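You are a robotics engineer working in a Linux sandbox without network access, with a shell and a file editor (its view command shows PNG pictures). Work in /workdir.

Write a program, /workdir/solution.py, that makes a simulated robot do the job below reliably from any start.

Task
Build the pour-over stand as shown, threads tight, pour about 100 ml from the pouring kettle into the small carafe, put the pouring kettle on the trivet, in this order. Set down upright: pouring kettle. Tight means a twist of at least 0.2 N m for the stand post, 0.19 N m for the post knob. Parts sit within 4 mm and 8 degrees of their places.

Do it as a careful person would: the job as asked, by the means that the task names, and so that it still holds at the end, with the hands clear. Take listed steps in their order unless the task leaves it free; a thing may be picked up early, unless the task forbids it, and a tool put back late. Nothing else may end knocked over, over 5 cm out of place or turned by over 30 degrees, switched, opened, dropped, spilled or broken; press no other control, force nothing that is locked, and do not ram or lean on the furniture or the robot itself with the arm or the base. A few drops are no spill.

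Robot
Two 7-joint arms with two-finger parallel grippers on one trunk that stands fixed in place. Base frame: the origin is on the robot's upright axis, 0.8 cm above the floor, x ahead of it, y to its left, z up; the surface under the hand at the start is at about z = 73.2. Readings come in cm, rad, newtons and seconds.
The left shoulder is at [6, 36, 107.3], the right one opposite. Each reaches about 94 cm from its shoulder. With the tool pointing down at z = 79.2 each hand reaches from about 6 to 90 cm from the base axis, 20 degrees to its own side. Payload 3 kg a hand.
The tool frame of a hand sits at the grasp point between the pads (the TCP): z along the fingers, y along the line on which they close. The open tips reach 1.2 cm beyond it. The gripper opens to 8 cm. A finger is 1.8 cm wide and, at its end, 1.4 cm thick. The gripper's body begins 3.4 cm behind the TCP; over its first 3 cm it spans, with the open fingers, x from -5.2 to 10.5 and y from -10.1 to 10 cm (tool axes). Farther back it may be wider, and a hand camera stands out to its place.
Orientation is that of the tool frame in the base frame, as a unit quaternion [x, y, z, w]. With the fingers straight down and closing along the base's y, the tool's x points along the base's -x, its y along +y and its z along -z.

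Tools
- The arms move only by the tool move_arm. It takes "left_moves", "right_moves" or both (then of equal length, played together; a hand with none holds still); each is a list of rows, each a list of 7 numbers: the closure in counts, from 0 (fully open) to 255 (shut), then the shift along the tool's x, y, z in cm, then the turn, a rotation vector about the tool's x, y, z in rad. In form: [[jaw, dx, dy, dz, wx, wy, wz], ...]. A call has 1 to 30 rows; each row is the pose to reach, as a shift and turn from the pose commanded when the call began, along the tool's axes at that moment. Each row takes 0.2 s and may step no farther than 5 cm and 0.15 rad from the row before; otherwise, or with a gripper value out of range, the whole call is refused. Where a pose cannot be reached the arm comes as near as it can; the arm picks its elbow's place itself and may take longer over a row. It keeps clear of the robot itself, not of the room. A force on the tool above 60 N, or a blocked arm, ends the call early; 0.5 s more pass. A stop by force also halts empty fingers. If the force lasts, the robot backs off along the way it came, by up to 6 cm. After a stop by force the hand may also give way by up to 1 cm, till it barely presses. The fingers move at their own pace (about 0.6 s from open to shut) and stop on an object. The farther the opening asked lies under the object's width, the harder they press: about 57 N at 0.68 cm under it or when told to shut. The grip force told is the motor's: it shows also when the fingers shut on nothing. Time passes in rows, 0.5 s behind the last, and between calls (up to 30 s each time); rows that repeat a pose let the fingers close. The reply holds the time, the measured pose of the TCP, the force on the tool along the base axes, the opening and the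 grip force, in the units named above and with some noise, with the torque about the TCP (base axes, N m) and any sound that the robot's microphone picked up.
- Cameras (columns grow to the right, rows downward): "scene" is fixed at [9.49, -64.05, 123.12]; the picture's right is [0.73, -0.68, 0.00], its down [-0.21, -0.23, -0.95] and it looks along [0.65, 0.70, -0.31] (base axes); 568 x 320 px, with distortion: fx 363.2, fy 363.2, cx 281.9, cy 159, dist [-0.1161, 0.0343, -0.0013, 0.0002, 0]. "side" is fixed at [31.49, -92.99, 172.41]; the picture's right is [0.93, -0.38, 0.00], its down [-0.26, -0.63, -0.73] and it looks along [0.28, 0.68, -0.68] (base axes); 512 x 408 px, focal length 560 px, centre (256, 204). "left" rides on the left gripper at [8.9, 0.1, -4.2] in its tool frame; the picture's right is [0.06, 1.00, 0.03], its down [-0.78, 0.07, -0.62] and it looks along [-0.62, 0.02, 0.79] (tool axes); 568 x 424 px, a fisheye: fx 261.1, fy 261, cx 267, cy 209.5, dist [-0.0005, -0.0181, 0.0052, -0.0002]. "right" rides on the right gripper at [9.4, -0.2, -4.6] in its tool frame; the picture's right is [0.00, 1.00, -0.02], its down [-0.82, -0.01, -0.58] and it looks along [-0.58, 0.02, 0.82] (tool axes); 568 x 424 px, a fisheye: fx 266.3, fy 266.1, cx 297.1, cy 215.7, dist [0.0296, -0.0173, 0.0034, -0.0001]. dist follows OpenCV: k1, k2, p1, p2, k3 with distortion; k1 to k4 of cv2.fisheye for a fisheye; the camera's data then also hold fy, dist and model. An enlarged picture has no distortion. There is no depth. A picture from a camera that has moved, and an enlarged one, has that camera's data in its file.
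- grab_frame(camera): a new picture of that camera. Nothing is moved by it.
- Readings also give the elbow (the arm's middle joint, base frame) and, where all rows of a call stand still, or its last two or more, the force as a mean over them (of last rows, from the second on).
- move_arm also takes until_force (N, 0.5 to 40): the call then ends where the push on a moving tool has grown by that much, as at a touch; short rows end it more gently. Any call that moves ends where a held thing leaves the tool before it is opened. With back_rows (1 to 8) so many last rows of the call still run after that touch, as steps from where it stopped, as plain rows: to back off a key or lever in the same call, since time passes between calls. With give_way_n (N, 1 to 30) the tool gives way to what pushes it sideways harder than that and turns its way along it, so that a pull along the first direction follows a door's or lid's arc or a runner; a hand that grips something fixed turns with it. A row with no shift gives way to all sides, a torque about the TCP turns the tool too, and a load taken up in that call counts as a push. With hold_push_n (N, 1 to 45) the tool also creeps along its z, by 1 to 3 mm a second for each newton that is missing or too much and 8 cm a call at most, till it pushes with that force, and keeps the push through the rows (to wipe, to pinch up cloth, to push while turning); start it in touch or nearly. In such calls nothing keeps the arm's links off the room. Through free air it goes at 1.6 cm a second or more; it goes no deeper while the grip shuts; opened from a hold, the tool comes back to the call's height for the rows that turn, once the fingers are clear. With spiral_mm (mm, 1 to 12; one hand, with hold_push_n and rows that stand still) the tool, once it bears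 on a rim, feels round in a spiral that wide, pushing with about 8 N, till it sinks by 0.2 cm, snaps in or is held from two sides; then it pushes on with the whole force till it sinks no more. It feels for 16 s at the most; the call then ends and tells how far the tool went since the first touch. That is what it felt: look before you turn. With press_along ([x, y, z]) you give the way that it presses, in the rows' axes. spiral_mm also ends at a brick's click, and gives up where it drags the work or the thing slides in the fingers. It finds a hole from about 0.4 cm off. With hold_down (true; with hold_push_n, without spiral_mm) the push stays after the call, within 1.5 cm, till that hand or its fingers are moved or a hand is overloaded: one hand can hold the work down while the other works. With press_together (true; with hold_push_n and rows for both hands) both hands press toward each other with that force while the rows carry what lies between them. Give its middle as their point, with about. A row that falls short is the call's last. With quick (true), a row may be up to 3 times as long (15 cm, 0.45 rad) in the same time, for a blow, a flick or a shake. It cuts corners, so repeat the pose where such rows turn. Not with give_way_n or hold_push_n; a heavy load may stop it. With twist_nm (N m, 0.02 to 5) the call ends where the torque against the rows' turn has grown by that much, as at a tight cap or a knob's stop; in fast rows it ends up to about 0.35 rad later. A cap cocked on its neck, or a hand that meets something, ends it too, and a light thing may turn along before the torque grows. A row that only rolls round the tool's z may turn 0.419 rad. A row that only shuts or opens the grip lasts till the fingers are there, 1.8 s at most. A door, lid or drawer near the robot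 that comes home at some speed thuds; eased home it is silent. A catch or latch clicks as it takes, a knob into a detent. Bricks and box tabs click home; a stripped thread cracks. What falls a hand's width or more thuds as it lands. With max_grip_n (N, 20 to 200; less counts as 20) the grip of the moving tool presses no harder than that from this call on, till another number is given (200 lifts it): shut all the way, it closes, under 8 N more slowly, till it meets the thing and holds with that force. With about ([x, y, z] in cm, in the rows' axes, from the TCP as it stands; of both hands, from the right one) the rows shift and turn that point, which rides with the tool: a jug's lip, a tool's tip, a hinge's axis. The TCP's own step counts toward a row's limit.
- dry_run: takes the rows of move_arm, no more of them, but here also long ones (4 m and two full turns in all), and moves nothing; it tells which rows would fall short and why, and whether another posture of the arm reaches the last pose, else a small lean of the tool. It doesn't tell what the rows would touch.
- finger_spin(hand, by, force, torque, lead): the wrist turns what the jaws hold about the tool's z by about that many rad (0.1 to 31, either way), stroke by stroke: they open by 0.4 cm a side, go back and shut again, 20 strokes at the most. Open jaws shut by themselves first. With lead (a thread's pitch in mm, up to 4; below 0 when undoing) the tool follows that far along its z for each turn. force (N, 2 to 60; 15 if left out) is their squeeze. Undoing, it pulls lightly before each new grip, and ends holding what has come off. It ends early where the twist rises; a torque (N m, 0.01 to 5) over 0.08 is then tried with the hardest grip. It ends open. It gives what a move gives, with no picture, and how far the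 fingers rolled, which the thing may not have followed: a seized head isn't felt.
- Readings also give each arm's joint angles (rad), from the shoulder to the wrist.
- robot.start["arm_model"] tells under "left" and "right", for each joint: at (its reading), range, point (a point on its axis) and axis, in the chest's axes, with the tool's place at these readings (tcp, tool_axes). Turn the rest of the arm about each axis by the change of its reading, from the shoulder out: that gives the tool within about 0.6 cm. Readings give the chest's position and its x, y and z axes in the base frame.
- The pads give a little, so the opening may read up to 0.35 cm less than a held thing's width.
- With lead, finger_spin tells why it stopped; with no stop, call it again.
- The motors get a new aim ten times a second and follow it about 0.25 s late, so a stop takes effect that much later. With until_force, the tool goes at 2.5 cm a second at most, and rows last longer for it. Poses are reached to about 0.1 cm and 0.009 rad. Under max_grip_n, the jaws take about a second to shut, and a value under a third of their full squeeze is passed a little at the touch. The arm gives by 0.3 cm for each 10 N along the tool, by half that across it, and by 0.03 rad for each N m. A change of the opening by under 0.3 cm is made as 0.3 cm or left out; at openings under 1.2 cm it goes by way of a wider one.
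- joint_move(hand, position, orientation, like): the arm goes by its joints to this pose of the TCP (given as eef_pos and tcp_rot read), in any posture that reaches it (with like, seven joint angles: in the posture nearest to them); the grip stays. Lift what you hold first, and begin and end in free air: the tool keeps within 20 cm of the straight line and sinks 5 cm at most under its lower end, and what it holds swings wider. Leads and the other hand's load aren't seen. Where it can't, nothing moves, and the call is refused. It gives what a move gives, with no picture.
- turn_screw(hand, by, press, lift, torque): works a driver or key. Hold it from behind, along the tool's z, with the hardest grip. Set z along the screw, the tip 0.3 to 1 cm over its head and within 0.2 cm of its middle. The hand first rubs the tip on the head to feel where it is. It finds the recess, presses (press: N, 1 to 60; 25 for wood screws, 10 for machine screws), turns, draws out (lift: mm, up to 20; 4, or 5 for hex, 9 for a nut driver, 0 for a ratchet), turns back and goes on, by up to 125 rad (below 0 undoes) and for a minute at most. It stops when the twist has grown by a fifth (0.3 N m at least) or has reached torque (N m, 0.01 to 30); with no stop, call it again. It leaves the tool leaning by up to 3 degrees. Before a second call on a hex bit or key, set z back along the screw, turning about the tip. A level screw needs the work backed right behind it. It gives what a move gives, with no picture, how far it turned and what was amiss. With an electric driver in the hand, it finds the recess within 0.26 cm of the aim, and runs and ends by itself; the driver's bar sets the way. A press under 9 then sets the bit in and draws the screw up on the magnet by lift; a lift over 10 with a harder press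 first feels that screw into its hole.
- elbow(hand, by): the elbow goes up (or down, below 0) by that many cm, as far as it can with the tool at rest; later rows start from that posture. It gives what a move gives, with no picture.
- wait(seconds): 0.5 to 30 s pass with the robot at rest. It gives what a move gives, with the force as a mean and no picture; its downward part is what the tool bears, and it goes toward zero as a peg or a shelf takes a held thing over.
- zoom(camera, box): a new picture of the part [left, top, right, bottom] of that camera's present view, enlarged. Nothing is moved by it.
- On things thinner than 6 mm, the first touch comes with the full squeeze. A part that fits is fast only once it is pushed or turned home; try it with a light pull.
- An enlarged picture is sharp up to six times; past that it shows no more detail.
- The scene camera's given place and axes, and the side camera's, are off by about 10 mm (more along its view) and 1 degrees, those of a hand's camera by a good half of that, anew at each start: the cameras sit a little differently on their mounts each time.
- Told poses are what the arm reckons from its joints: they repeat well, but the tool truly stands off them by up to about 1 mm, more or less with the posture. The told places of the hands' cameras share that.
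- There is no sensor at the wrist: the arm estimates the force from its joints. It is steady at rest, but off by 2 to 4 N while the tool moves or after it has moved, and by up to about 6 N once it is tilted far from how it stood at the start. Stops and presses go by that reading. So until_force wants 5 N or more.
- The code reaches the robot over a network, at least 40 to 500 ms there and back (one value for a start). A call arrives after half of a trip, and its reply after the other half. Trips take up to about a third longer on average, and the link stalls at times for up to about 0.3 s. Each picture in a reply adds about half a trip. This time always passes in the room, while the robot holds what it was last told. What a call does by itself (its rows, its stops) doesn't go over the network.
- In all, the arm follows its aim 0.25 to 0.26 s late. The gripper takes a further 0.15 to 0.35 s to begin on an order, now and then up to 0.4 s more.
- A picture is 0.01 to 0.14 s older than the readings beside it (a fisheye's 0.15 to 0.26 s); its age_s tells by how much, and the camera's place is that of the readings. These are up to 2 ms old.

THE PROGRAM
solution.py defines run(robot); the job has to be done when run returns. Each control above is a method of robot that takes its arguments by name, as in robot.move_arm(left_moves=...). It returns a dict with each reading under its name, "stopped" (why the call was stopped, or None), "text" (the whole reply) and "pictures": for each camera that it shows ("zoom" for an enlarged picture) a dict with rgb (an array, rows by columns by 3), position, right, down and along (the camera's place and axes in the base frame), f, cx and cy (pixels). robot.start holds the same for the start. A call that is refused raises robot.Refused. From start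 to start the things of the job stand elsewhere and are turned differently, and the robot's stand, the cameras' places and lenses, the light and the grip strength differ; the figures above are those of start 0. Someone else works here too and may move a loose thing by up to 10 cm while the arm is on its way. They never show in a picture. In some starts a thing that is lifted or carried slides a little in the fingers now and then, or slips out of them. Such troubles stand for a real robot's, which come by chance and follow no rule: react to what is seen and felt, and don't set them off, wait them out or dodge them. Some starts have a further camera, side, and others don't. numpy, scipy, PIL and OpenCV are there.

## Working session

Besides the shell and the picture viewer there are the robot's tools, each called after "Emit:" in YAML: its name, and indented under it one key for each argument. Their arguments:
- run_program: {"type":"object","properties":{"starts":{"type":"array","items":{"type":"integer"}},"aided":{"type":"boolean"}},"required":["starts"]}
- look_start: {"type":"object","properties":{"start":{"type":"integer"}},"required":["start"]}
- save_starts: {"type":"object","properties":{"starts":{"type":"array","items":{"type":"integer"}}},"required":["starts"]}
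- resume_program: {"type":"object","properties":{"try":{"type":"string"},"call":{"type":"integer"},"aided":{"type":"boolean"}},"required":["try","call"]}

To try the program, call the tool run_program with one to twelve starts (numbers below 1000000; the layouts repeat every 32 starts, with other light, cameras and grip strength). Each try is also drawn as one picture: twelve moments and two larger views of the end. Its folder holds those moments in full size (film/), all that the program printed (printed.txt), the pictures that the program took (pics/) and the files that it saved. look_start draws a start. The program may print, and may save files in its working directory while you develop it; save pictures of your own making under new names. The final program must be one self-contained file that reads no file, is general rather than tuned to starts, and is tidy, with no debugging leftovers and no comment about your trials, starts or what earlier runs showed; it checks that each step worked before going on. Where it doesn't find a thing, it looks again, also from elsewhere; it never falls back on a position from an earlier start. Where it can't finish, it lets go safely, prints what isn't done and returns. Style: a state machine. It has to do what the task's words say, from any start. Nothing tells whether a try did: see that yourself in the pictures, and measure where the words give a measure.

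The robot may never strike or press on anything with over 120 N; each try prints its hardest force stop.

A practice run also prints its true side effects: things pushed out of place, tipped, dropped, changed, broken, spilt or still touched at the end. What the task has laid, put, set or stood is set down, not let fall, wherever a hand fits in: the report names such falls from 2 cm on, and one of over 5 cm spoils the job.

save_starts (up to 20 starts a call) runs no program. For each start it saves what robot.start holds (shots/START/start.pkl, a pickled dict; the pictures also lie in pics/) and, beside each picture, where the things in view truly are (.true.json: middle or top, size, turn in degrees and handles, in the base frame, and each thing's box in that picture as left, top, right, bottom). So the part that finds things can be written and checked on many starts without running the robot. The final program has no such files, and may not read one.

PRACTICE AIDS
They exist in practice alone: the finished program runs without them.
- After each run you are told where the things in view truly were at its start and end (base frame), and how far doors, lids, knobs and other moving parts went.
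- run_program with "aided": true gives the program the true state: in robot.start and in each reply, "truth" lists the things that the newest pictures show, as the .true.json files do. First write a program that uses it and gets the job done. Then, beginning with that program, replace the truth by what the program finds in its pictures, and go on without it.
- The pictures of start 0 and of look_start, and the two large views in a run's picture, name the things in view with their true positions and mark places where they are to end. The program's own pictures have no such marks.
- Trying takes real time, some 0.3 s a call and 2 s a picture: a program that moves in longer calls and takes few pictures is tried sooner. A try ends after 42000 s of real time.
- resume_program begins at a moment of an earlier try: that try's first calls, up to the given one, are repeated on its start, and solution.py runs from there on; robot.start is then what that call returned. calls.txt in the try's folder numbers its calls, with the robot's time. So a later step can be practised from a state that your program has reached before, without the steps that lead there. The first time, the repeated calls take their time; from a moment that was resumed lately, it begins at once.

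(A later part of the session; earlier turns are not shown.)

```bash
cd /workdir && ls && wc -l src/*.py tools/*.py
```

```text
data
pics
runs
shots
solution.py
src
start0
tmp
tools
   100 src/a_geometry.py
   136 src/b_shapes.py
   106 src/c_things.py
   324 src/d_vision.py
   188 src/e_kinematics.py
   145 src/f_scene.py
   272 src/g_planner.py
   369 src/h_job.py
    69 src/x_explore.py
    25 src/x_head.py
    67 src/z_dev.py
    10 tools/build.py
    54 tools/fingcal.py
    59 tools/fingmodel.py
    61 tools/fingmodel2.py
    60 tools/fingmodel3.py
    11 tools/lev1.py
    17 tools/mont.py
    16 tools/plan1.py
    19 tools/rect.py
     7 tools/showlog.py
    35 tools/siftba.py
  1703 tools/sol.py
     6 tools/tags.py
    22 tools/vis1.py
    25 tools/vis2.py
    20 tools/vlib.py
  3926 total
```

```bash
cd /workdir && cat src/a_geometry.py src/b_shapes.py src/c_things.py
```

```text
from dataclasses import dataclass
from enum import Enum

import cv2
import numpy as np
from scipy import ndimage
from scipy.sparse import csgraph
from scipy.spatial.transform import Rotation

UP = np.array([0.0, 0.0, 1.0])


# ---------------------------------------------------------------- geometry (cm, rad; poses are 4x4)

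def unit(v):
    v = np.asarray(v, float)
    return v / np.maximum(np.linalg.norm(v, axis=-1, keepdims=True), 1e-12)


def norm(v):
    return np.linalg.norm(v, axis=-1)


def wrap(angle):
    return (angle + np.pi) % (2 * np.pi) - np.pi


def heading(angle):
    return np.stack([np.cos(angle), np.sin(angle), np.zeros_like(angle)], -1)


def pose(position=(0, 0, 0), rotation=np.eye(3)):
    position, rotation = np.asarray(position, float), np.asarray(rotation, float)
    out = np.zeros(np.broadcast_shapes(position.shape[:-1], rotation.shape[:-2]) + (4, 4))
    out[..., :3, :3], out[..., :3, 3], out[..., 3, 3] = rotation, position, 1
    return out


def shift(x=0.0, y=0.0, z=0.0):
    return pose(np.stack(np.broadcast_arrays(x, y, z), -1))


def turn(x=0.0, y=0.0, z=0.0):
    vector = np.stack(np.broadcast_arrays(x, y, z), -1).astype(float)
    matrices = Rotation.from_rotvec(vector.reshape(-1, 3)).as_matrix()
    return pose(rotation=matrices.reshape(vector.shape[:-1] + (3, 3)))


def rotvec(poses):
    vectors = Rotation.from_matrix(poses[..., :3, :3].reshape(-1, 3, 3)).as_rotvec()
    return vectors.reshape(poses.shape[:-2] + (3,))


def inverse(poses):
    back = np.swapaxes(poses[..., :3, :3], -1, -2)
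    return pose(-(back @ poses[..., :3, 3:])[..., 0], back)


def place(poses):
    return poses[..., :3, 3]


def yaw_of(poses):
    return np.arctan2(poses[..., 1, 0], poses[..., 0, 0])


def apply(poses, points):
    """Points (n, 3) carried by one pose, or by each of many."""
    points = np.asarray(points, float)
    if points.ndim == 1:
        return poses[..., :3, :3] @ points + place(poses)
    return points @ np.swapaxes(poses[..., :3, :3], -1, -2) + poses[..., None, :3, 3]


def frame(position, z_axis, x_hint):
    """The pose with this z axis whose x axis is nearest to the hint."""
    z, hint = np.broadcast_arrays(unit(z_axis), np.asarray(x_hint, float))
    y = unit(np.cross(z, hint))
    return pose(position, np.stack([np.cross(y, z), y, z], -1))


def blend(a, b, share):
    """The pose that share of the straight way from a to b."""
    out = a @ turn(*np.moveaxis(rotvec(inverse(a) @ b) * share, -1, 0))
    out[..., :3, 3] = place(a) + (place(b) - place(a)) * share
    return out


def apart(a, b):
    """Distance and angle between poses."""
    return norm(place(a) - place(b)), norm(rotvec(inverse(a) @ b))


def all_round(count):
    return turn(z=np.arange(count) * 2 * np.pi / count)


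def box_distance(points, low, high):
    beyond = np.maximum(low - points, points - high)
    return norm(np.maximum(beyond, 0)) + np.minimum(beyond.max(-1), 0)
from a_geometry import *


# ---------------------------------------------------------------- shapes

def lathe(profile, at=np.eye(4), sides=48):
    """Rings of a solid of revolution; the (radius, height) profile runs outward, up and inward."""
    around = heading(np.arange(sides) * 2 * np.pi / sides)
    return np.array([apply(at, around * max(r, 1e-3) + UP * z) for r, z in profile])


def plate(discs, profile, sides=64):
    """Rings round the hull of discs (x, y, radius), one for each (inset, height); inset None is a cap."""
    discs = np.array(discs, float)
    around = heading((np.arange(sides) + 0.5) * 2 * np.pi / sides)
    outer = discs[np.argmax(around[:, :2] @ discs[:, :2].T + discs[:, 2], 1)]
    outline = outer * [1, 1, 0] + around * outer[:, 2:]
    cap = outline.mean(0) + 1e-3 * (outline - outline.mean(0))
    return np.array([(cap if inset is None else outline - around * inset) + UP * z for inset, z in profile])


def block(low, high, radius=0.02, sides=16):
    discs = [(x, y, radius) for x in (low[0] + radius, high[0] - radius) for y in (low[1] + radius, high[1] - radius)]
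    return plate(discs, [(None, low[2]), (0, low[2]), (0, high[2]), (None, high[2])], sides)


def tube(line, sides=20):
    """Rings along a line of (x, z, radius) in the xz plane."""
    line = np.array(line, float)
    middles = np.stack([line[:, 0], 0 * line[:, 0], line[:, 1]], -1)
    ways = np.gradient(middles, axis=0)
    return np.array([lathe([(r, 0)], frame(m, w, [0, 1, 0]), sides)[0] for m, w, r in zip(middles, ways, line[:, 2])])


def spread(count):
    """For items cut into these numbers of pieces: each piece's item and the share at its middle."""
    item = np.repeat(np.arange(len(count)), count)
    return item, (np.arange(len(item)) - np.repeat(np.cumsum(count) - count, count) + 0.5) / count[item]


def thin_out(points, spacing):
    return np.unique(np.round(points / spacing).astype(int), axis=0, return_index=True)[1]


class Shape:
    """A rigid thing made of (rings, tone) skins: its edges, its surface and the distance to it."""

    def __init__(self, *skins, fine=0.2):
        self.fine, self.grid = fine, None
        edges, faces = zip(*(self._skin(rings, tone) for rings, tone in skins))
        self.edge, self.tangent, self.side_a, self.side_b, self.length = (np.concatenate(v) for v in zip(*edges))
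        self.surface, self.normal, self.tone = (np.concatenate(v) for v in zip(*faces))
        self.sharp = np.sum(self.side_a * self.side_b, -1) < 0.77
        self.low, self.high = self.surface.min(0), self.surface.max(0)
        self.middle = (self.low + self.high) / 2
        self.radius = norm(self.surface - self.middle).max()
        self.hull = self.surface[thin_out(self.surface, 1.0)]
        samples = thin_out(self.surface, 5 * fine)
        self.samples = samples[self.tone[samples] > 0]

    def _skin(self, rings, tone):
        ahead = np.roll(rings, -1, 1)
        facing = unit(np.cross(ahead[1:] - rings[:-1], rings[1:] - ahead[:-1]))
        rims = np.concatenate([-facing[:1], facing, -facing[-1:]])
        pairs = ((rings, rings[:-1]), (ahead, rings[1:]), (rims[:-1], np.roll(facing, 1, 1)), (rims[1:], facing))
        start, end, side_a, side_b = (np.concatenate([v.reshape(-1, 3) for v in pair]) for pair in pairs)
        length = norm(end - start)
        count = np.ceil((length - 0.02) / (1.5 * self.fine)).astype(int)
        i, share = spread(count)
        edges = (start[i] + (end - start)[i] * share[:, None], unit(end - start)[i], side_a[i], side_b[i],
                 length[i] / count[i])
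        a, b, c, d = (v.reshape(-1, 3) for v in (rings[:-1], ahead[:-1], rings[1:], ahead[1:]))
        i, share = spread(np.ceil(norm(c - a) / (0.7 * self.fine)).astype(int))
        start, end = a[i] + (c - a)[i] * share[:, None], b[i] + (d - b)[i] * share[:, None]
        j, share = spread(np.ceil(norm(end - start) / (0.7 * self.fine)).astype(int))
        return edges, (start[j] + (end - start)[j] * share[:, None], facing.reshape(-1, 3)[i[j]], np.full(len(j), tone))

    def distance(self, points):
        """Distance from the surface, for points in the shape's frame."""
        pad = np.full(3, 12 * self.fine)
        if self.grid is None:
            free = np.ones(np.ceil((self.high - self.low + 2 * pad) / self.fine).astype(int) + 2, bool)
            free[tuple(np.round((self.surface - self.low + pad) / self.fine).astype(int).T)] = False
            self.grid = (ndimage.distance_transform_edt(free) * self.fine).astype(np.float32)
        near = np.clip(points, self.low - pad, self.high + pad)
        cell = ((near - self.low + pad) / self.fine + 0.5).astype(int)
        inner = self.grid[cell[..., 0], cell[..., 1], cell[..., 2]]
        return np.maximum(inner, norm(points - np.clip(points, self.low, self.high)))

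    def hides(self, points, eye):
        """Which points the shape hides from the eye (all in the shape's frame)."""
        way = unit(eye - points)
        along = np.sum((self.middle - points) * way, -1)
        half = np.sqrt(np.maximum(self.radius ** 2 - norm(points + way * along[:, None] - self.middle) ** 2, 0))
        gone, end = np.maximum(along - half, 0), np.minimum(along + half, norm(eye - points))
        hidden = np.zeros(len(points), bool)
        live = np.flatnonzero(gone < end)
        while len(live):
            gap = self.distance(points[live] + way[live] * gone[live, None])
            hidden[live] = gap < 0.5 * self.fine
            gone[live] += np.maximum(gap - self.fine, 0.4 * self.fine)
            live = live[~hidden[live] & (gone[live] < end[live])]
        return hidden

    def contour(self, eye):
        """The edges in sight from the eye: points, tangents and weights."""
        sight = eye - self.edge
        front_a, front_b = np.sum(self.side_a * sight, -1) > 0, np.sum(self.side_b * sight, -1) > 0
        i = np.flatnonzero((front_a != front_b) | (self.sharp & front_a))
        outward = unit(self.side_a[i] + self.side_b[i])
        seen = ~self.hides(self.edge[i] + (1.6 * outward + 2 * unit(sight[i])) * self.fine, eye)
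        weight = self.length[i] * np.where(front_a[i] != front_b[i], 1.0, 0.4)
        return self.edge[i][seen], self.tangent[i][seen], weight[seen]

    def patches(self, eye):
        """Points of the surface that face the eye, and their tones."""
        i = self.samples[np.sum(self.normal[self.samples] * unit(eye - self.surface[self.samples]), -1) > 0.45]
        i = i[~self.hides(self.surface[i] + 2.5 * self.fine * self.normal[i], eye)]
        return self.surface[i], self.tone[i]


class Wire:
    """A thing known by a few straight edges only."""

    def __init__(self, segments, spacing):
        start, end = np.swapaxes(np.array(segments, float), 0, 1)
        i, share = spread(np.ceil(norm(end - start) / spacing).astype(int))
        self.edges = start[i] + (end - start)[i] * share[:, None], unit(end - start)[i], np.full(len(i), spacing)
        self.hull = self.edges[0]
        self.middle = self.hull.mean(0)

    def contour(self, eye):
        return self.edges

    def patches(self, eye):
        return np.zeros((0, 3)), np.zeros(0, int)
from b_shapes import *


# ---------------------------------------------------------------- the things of the job, each with its foot at z = 0

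PLAIN, BLACK, WHITE, WOOD, WARM, GREEN, GLASS = range(7)

BASE_TOP, RECESS_FLOOR, STUD_TOP, STUD_X, RECESS_X = 1.8, 1.4, 3.0, -6.25, 3.05
SPAN = RECESS_X - STUD_X
THREAD_LEAD, DRIPPER_TOP = 1.5, 7.1
PAD_FLOOR, POST_SHOULDER, POST_TOP, ARM_TOP, HUB_TOP, FLANGE, TRIVET_TOP = 1.0, 14.8, 17.9, 1.0, 2.0, 2.0, 0.8
CARAFE_INSIDE = [(1.7, 9.0), (2.4, 7.0), (3.0, 4.6), (2.95, 1.4), (2.15, 0.35), (0, 0.35)]
KETTLE_INSIDE = [(3.1, 10.0), (4.0, 0.9), (3.9, 0.3), (0, 0.3)]
HANDLE = frame([-8.8, 0, 2.25], [1.15, 0, 6.15], [1, 0, 0])
SPOUT = [(4.0, 1.6, 0.55), (4.9, 1.65, 0.55), (5.6, 2.1, 0.55), (6.2, 3.1, 0.53), (6.75, 4.8, 0.5), (7.15, 6.5, 0.48),
         (7.6, 7.9, 0.46), (8.3, 8.95, 0.44), (9.1, 9.42, 0.43), (9.8, 9.45, 0.42), (10.7, 9.15, 0.4)]
FINGER_EDGES = np.array([[(0.873, 0.943, -0.35), (0.873, 0.943, 0.85)], [(0.883, 1.432, -0.35), (0.883, 1.432, 0.8)],
                         [(0.712, 0.3, 1.215), (0.712, 1.2, 1.215)], [(-0.813, 0.2, -0.455), (-0.813, 0.75, -0.455)],
                         [(0.975, 1.644, -0.7), (0.975, 2.487, -2.0)], [(1.038, 2.526, -2.3), (1.038, 2.526, -3.1)],
                         [(-0.942, 0.889, -0.6), (-0.942, 1.369, -1.5)], [(1.405, -1.0, -3.321), (1.405, 0.8, -3.321)]])


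def finger_wire(gap):
    """The edges of the fingers and the palm that the hand's camera sees, in the tool's frame."""
    one = FINGER_EDGES + [0, gap / 2, 0]
    return Wire(np.concatenate([one, one * [1, -1, 1]]), 0.15)


def build_shapes():
    corners = [(x, y, 1.8) for x in (-7.45, 7.45) for y in (-4.2, 4.2)]
    base = plate(corners, [(None, 0), (0, 0), (0, BASE_TOP - 0.06)])
    recess = plate([(RECESS_X, 0, 3.08)], [(0, BASE_TOP), (0, RECESS_FLOOR), (None, RECESS_FLOOR)])
    ring = plate([(SPAN, 0, 2.3)], [(0, 0), (0, ARM_TOP)])
    blade = plate([(0, 0, 1.3), (SPAN, 0, 2.95)], [(0, 0), (0, ARM_TOP - 0.04)])
    return {
        "room": Wire([[(0, -70, 0), (0, 0, 0)], [(0, 0, 0), (45, 0, 0)], [(8, 4.9, 16.9), (45, 4.9, 16.9)],
                      [(8, 4.9, 16.9), (8, 30, 16.9)]], 1.0),
        "leaflet": Wire([[(0, -21, 0.2), (0, 21, 0.2)], [(0, 21, 0.2), (14, 21, 26.4)], [(0, -21, 0.2), (14, -21, 26.4)],
                         [(14, -21, 26.4), (14, 21, 26.4)]], 1.0),
        "base": Shape((np.concatenate([base, recess]), BLACK),
                      (lathe([(0.47, BASE_TOP), (0.45, STUD_TOP), (0, STUD_TOP)], shift(STUD_X), 16), PLAIN)),
        "trivet": Shape((lathe([(0, 0), (5, 0), (5, 0.7), (0, TRIVET_TOP)], sides=64), BLACK)),
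        "cork pad": Shape((lathe([(0, 0), (3, 0), (3, 1), (2.95, 1.4), (2.8, 1.4), (2.6, PAD_FLOOR), (0, PAD_FLOOR)]), WARM),
                          fine=0.1),
        "carafe": Shape((lathe([(0, 0), (2.45, 0), (3.25, 1.3), (3.35, 2.5), (3.35, 4.6), (3.1, 5.8), (2.6, 7.4), (2.02, 9),
                                (2.02, 10.3), (2.2, 11), (2.65, 12.1), (2.3, 12.2), (1.7, 10.3)] + CARAFE_INSIDE), GLASS)),
        "post": Shape((lathe([(0, 0), (1.9, 0), (1.9, 0.3), (1.2, 1.3)], sides=32), WARM),
                      (lathe([(1.1, 1.3), (1.1, POST_SHOULDER), (0.5, POST_SHOULDER)], sides=32), WOOD),
                      (lathe([(0.5, POST_SHOULDER), (0.48, POST_TOP), (0, POST_TOP)], sides=24), PLAIN), fine=0.15),
        "brass arm": Shape((np.concatenate([ring[:1], blade, ring[::-1]]), WARM),
                           (lathe([(1.3, ARM_TOP), (1.3, HUB_TOP), (0.62, HUB_TOP), (0.56, 0)], sides=32), WARM), fine=0.15),
        "knob": Shape((lathe([(0, 0), (1.39, 0), (1.39, 1.35), (1.18, 1.72), (0.6, 1.86), (0, 1.9)], sides=32), BLACK), fine=0.1),
        "dripper": Shape((lathe([(0, 0), (2.2, 0), (2.2, FLANGE), (2.9, FLANGE), (2.9, 2.5), (2.35, 2.5), (2.45, 2.85),
                                 (4.68, 6.92), (4.5, 7.05)], sides=64), GREEN),
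                         (lathe([(4.5, 7.05), (2.1, 2.9), (0.7, 0.6)], sides=64), WHITE)),
        "kettle": Shape((lathe([(0, 0), (4.1, 0), (4.22, 0.9), (3.3, 9.8)], sides=64), WHITE),
                        (lathe([(3.3, 9.8), (3.35, 10.1)] + KETTLE_INSIDE, sides=64), PLAIN),
                        (lathe([(0, 0), (1.02, 0), (1.02, 6.25), (0, 6.25)], HANDLE, 24), WOOD),
                        (tube([(-7.6, 8.4, 0.38), (-7.2, 8.85, 0.38), (-6.7, 9.05, 0.38), (-3.6, 8.7, 0.38)]), BLACK),
                        (tube(SPOUT), WHITE)),
    }


def pinches(point, tilts, depth=0.0, rise=0.0):
    """Tool poses that close along y on a point, leaning from straight down by these degrees, either way round."""
    tilts = np.radians(tilts)
    poses = shift(z=rise * abs(np.sin(tilts))) @ pose(point) @ turn(y=np.pi - tilts) @ shift(z=-depth)
    return np.concatenate([poses, poses @ turn(z=np.pi)])


@dataclass
class Part:
    """How a thing is held and where it goes. The first grasp is the best, and the only one to screw with."""
    parent: str
    seat: np.ndarray
    entry: float
    width: float
    opening: float
    grasps: np.ndarray
    thread: float = 0.0
    grip: float = 200.0
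    round: bool = True

    def __post_init__(self):
        self.grasps = np.concatenate(self.grasps)
        self.dislike = 1.2 * np.arccos(np.clip(self.grasps[:, :3, 2] @ self.grasps[0, :3, 2], -1, 1))


PARTS = {
    "cork pad": Part("base", shift(RECESS_X, 0, RECESS_FLOOR), entry=0.4, width=5.85, opening=7.8, grip=40,
                     grasps=[pinches(UP, [0, 15, 30], 0.85, 0.5)]),
    "carafe": Part("cork pad", shift(z=PAD_FLOOR), entry=0.5, width=4.3, opening=7.4, grip=40,
                   grasps=[pinches(9.6 * UP, [0, 15], 0.2), pinches(9.6 * UP, [30, 50, 70], 0.7)]),
    "post": Part("base", shift(STUD_X, 0, BASE_TOP), entry=0.6, width=2.1, opening=4.2, thread=0.6,
                 grasps=[pinches(14.9 * UP, [0])[:1], pinches(12 * UP, [60, 75, 90], 0.45), pinches(8 * UP, [65, 90], 0.4),
                         pinches(5 * UP, [65], 0.3)]),
    "brass arm": Part("post", shift(z=POST_SHOULDER), entry=3.1, width=2.55, opening=4.2, round=False,
                      grasps=[turn(z=a) @ pinches(1.55 * UP, [0, -15, 15, -30, 30], 0.8, 0.5) for a in (0, -0.5, 0.5)]),
    "knob": Part("brass arm", shift(z=HUB_TOP), entry=0.3, width=2.65, opening=4.4, thread=0.8,
                 grasps=[pinches(0.75 * UP, [0, 15, 30], 0.75, 0.5)]),
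    "dripper": Part("brass arm", shift(SPAN, 0, -1.3), entry=2.3, width=0.5, opening=2.5, grip=40,
                    grasps=[shift(0, 3.95, 5.85) @ turn(x=-0.49) @ pinches(0 * UP, [0, -20, 20, -40, 40], 0, 0.3)]),
    "kettle": Part("trivet", shift(z=TRIVET_TOP), entry=1.0, width=2.0, opening=4.4, round=False,
                   grasps=[pinches([-8.0, 0, 6.5], [50, 70]), pinches([-7.9, 0, 7.1], [30, 10, -10], 0.3)]
                   + [HANDLE @ turn(z=a) @ pinches(4.9 * UP, [15, 40], 0.3) for a in (-1.5, -0.75, 0.75, 1.5)]),
}
```

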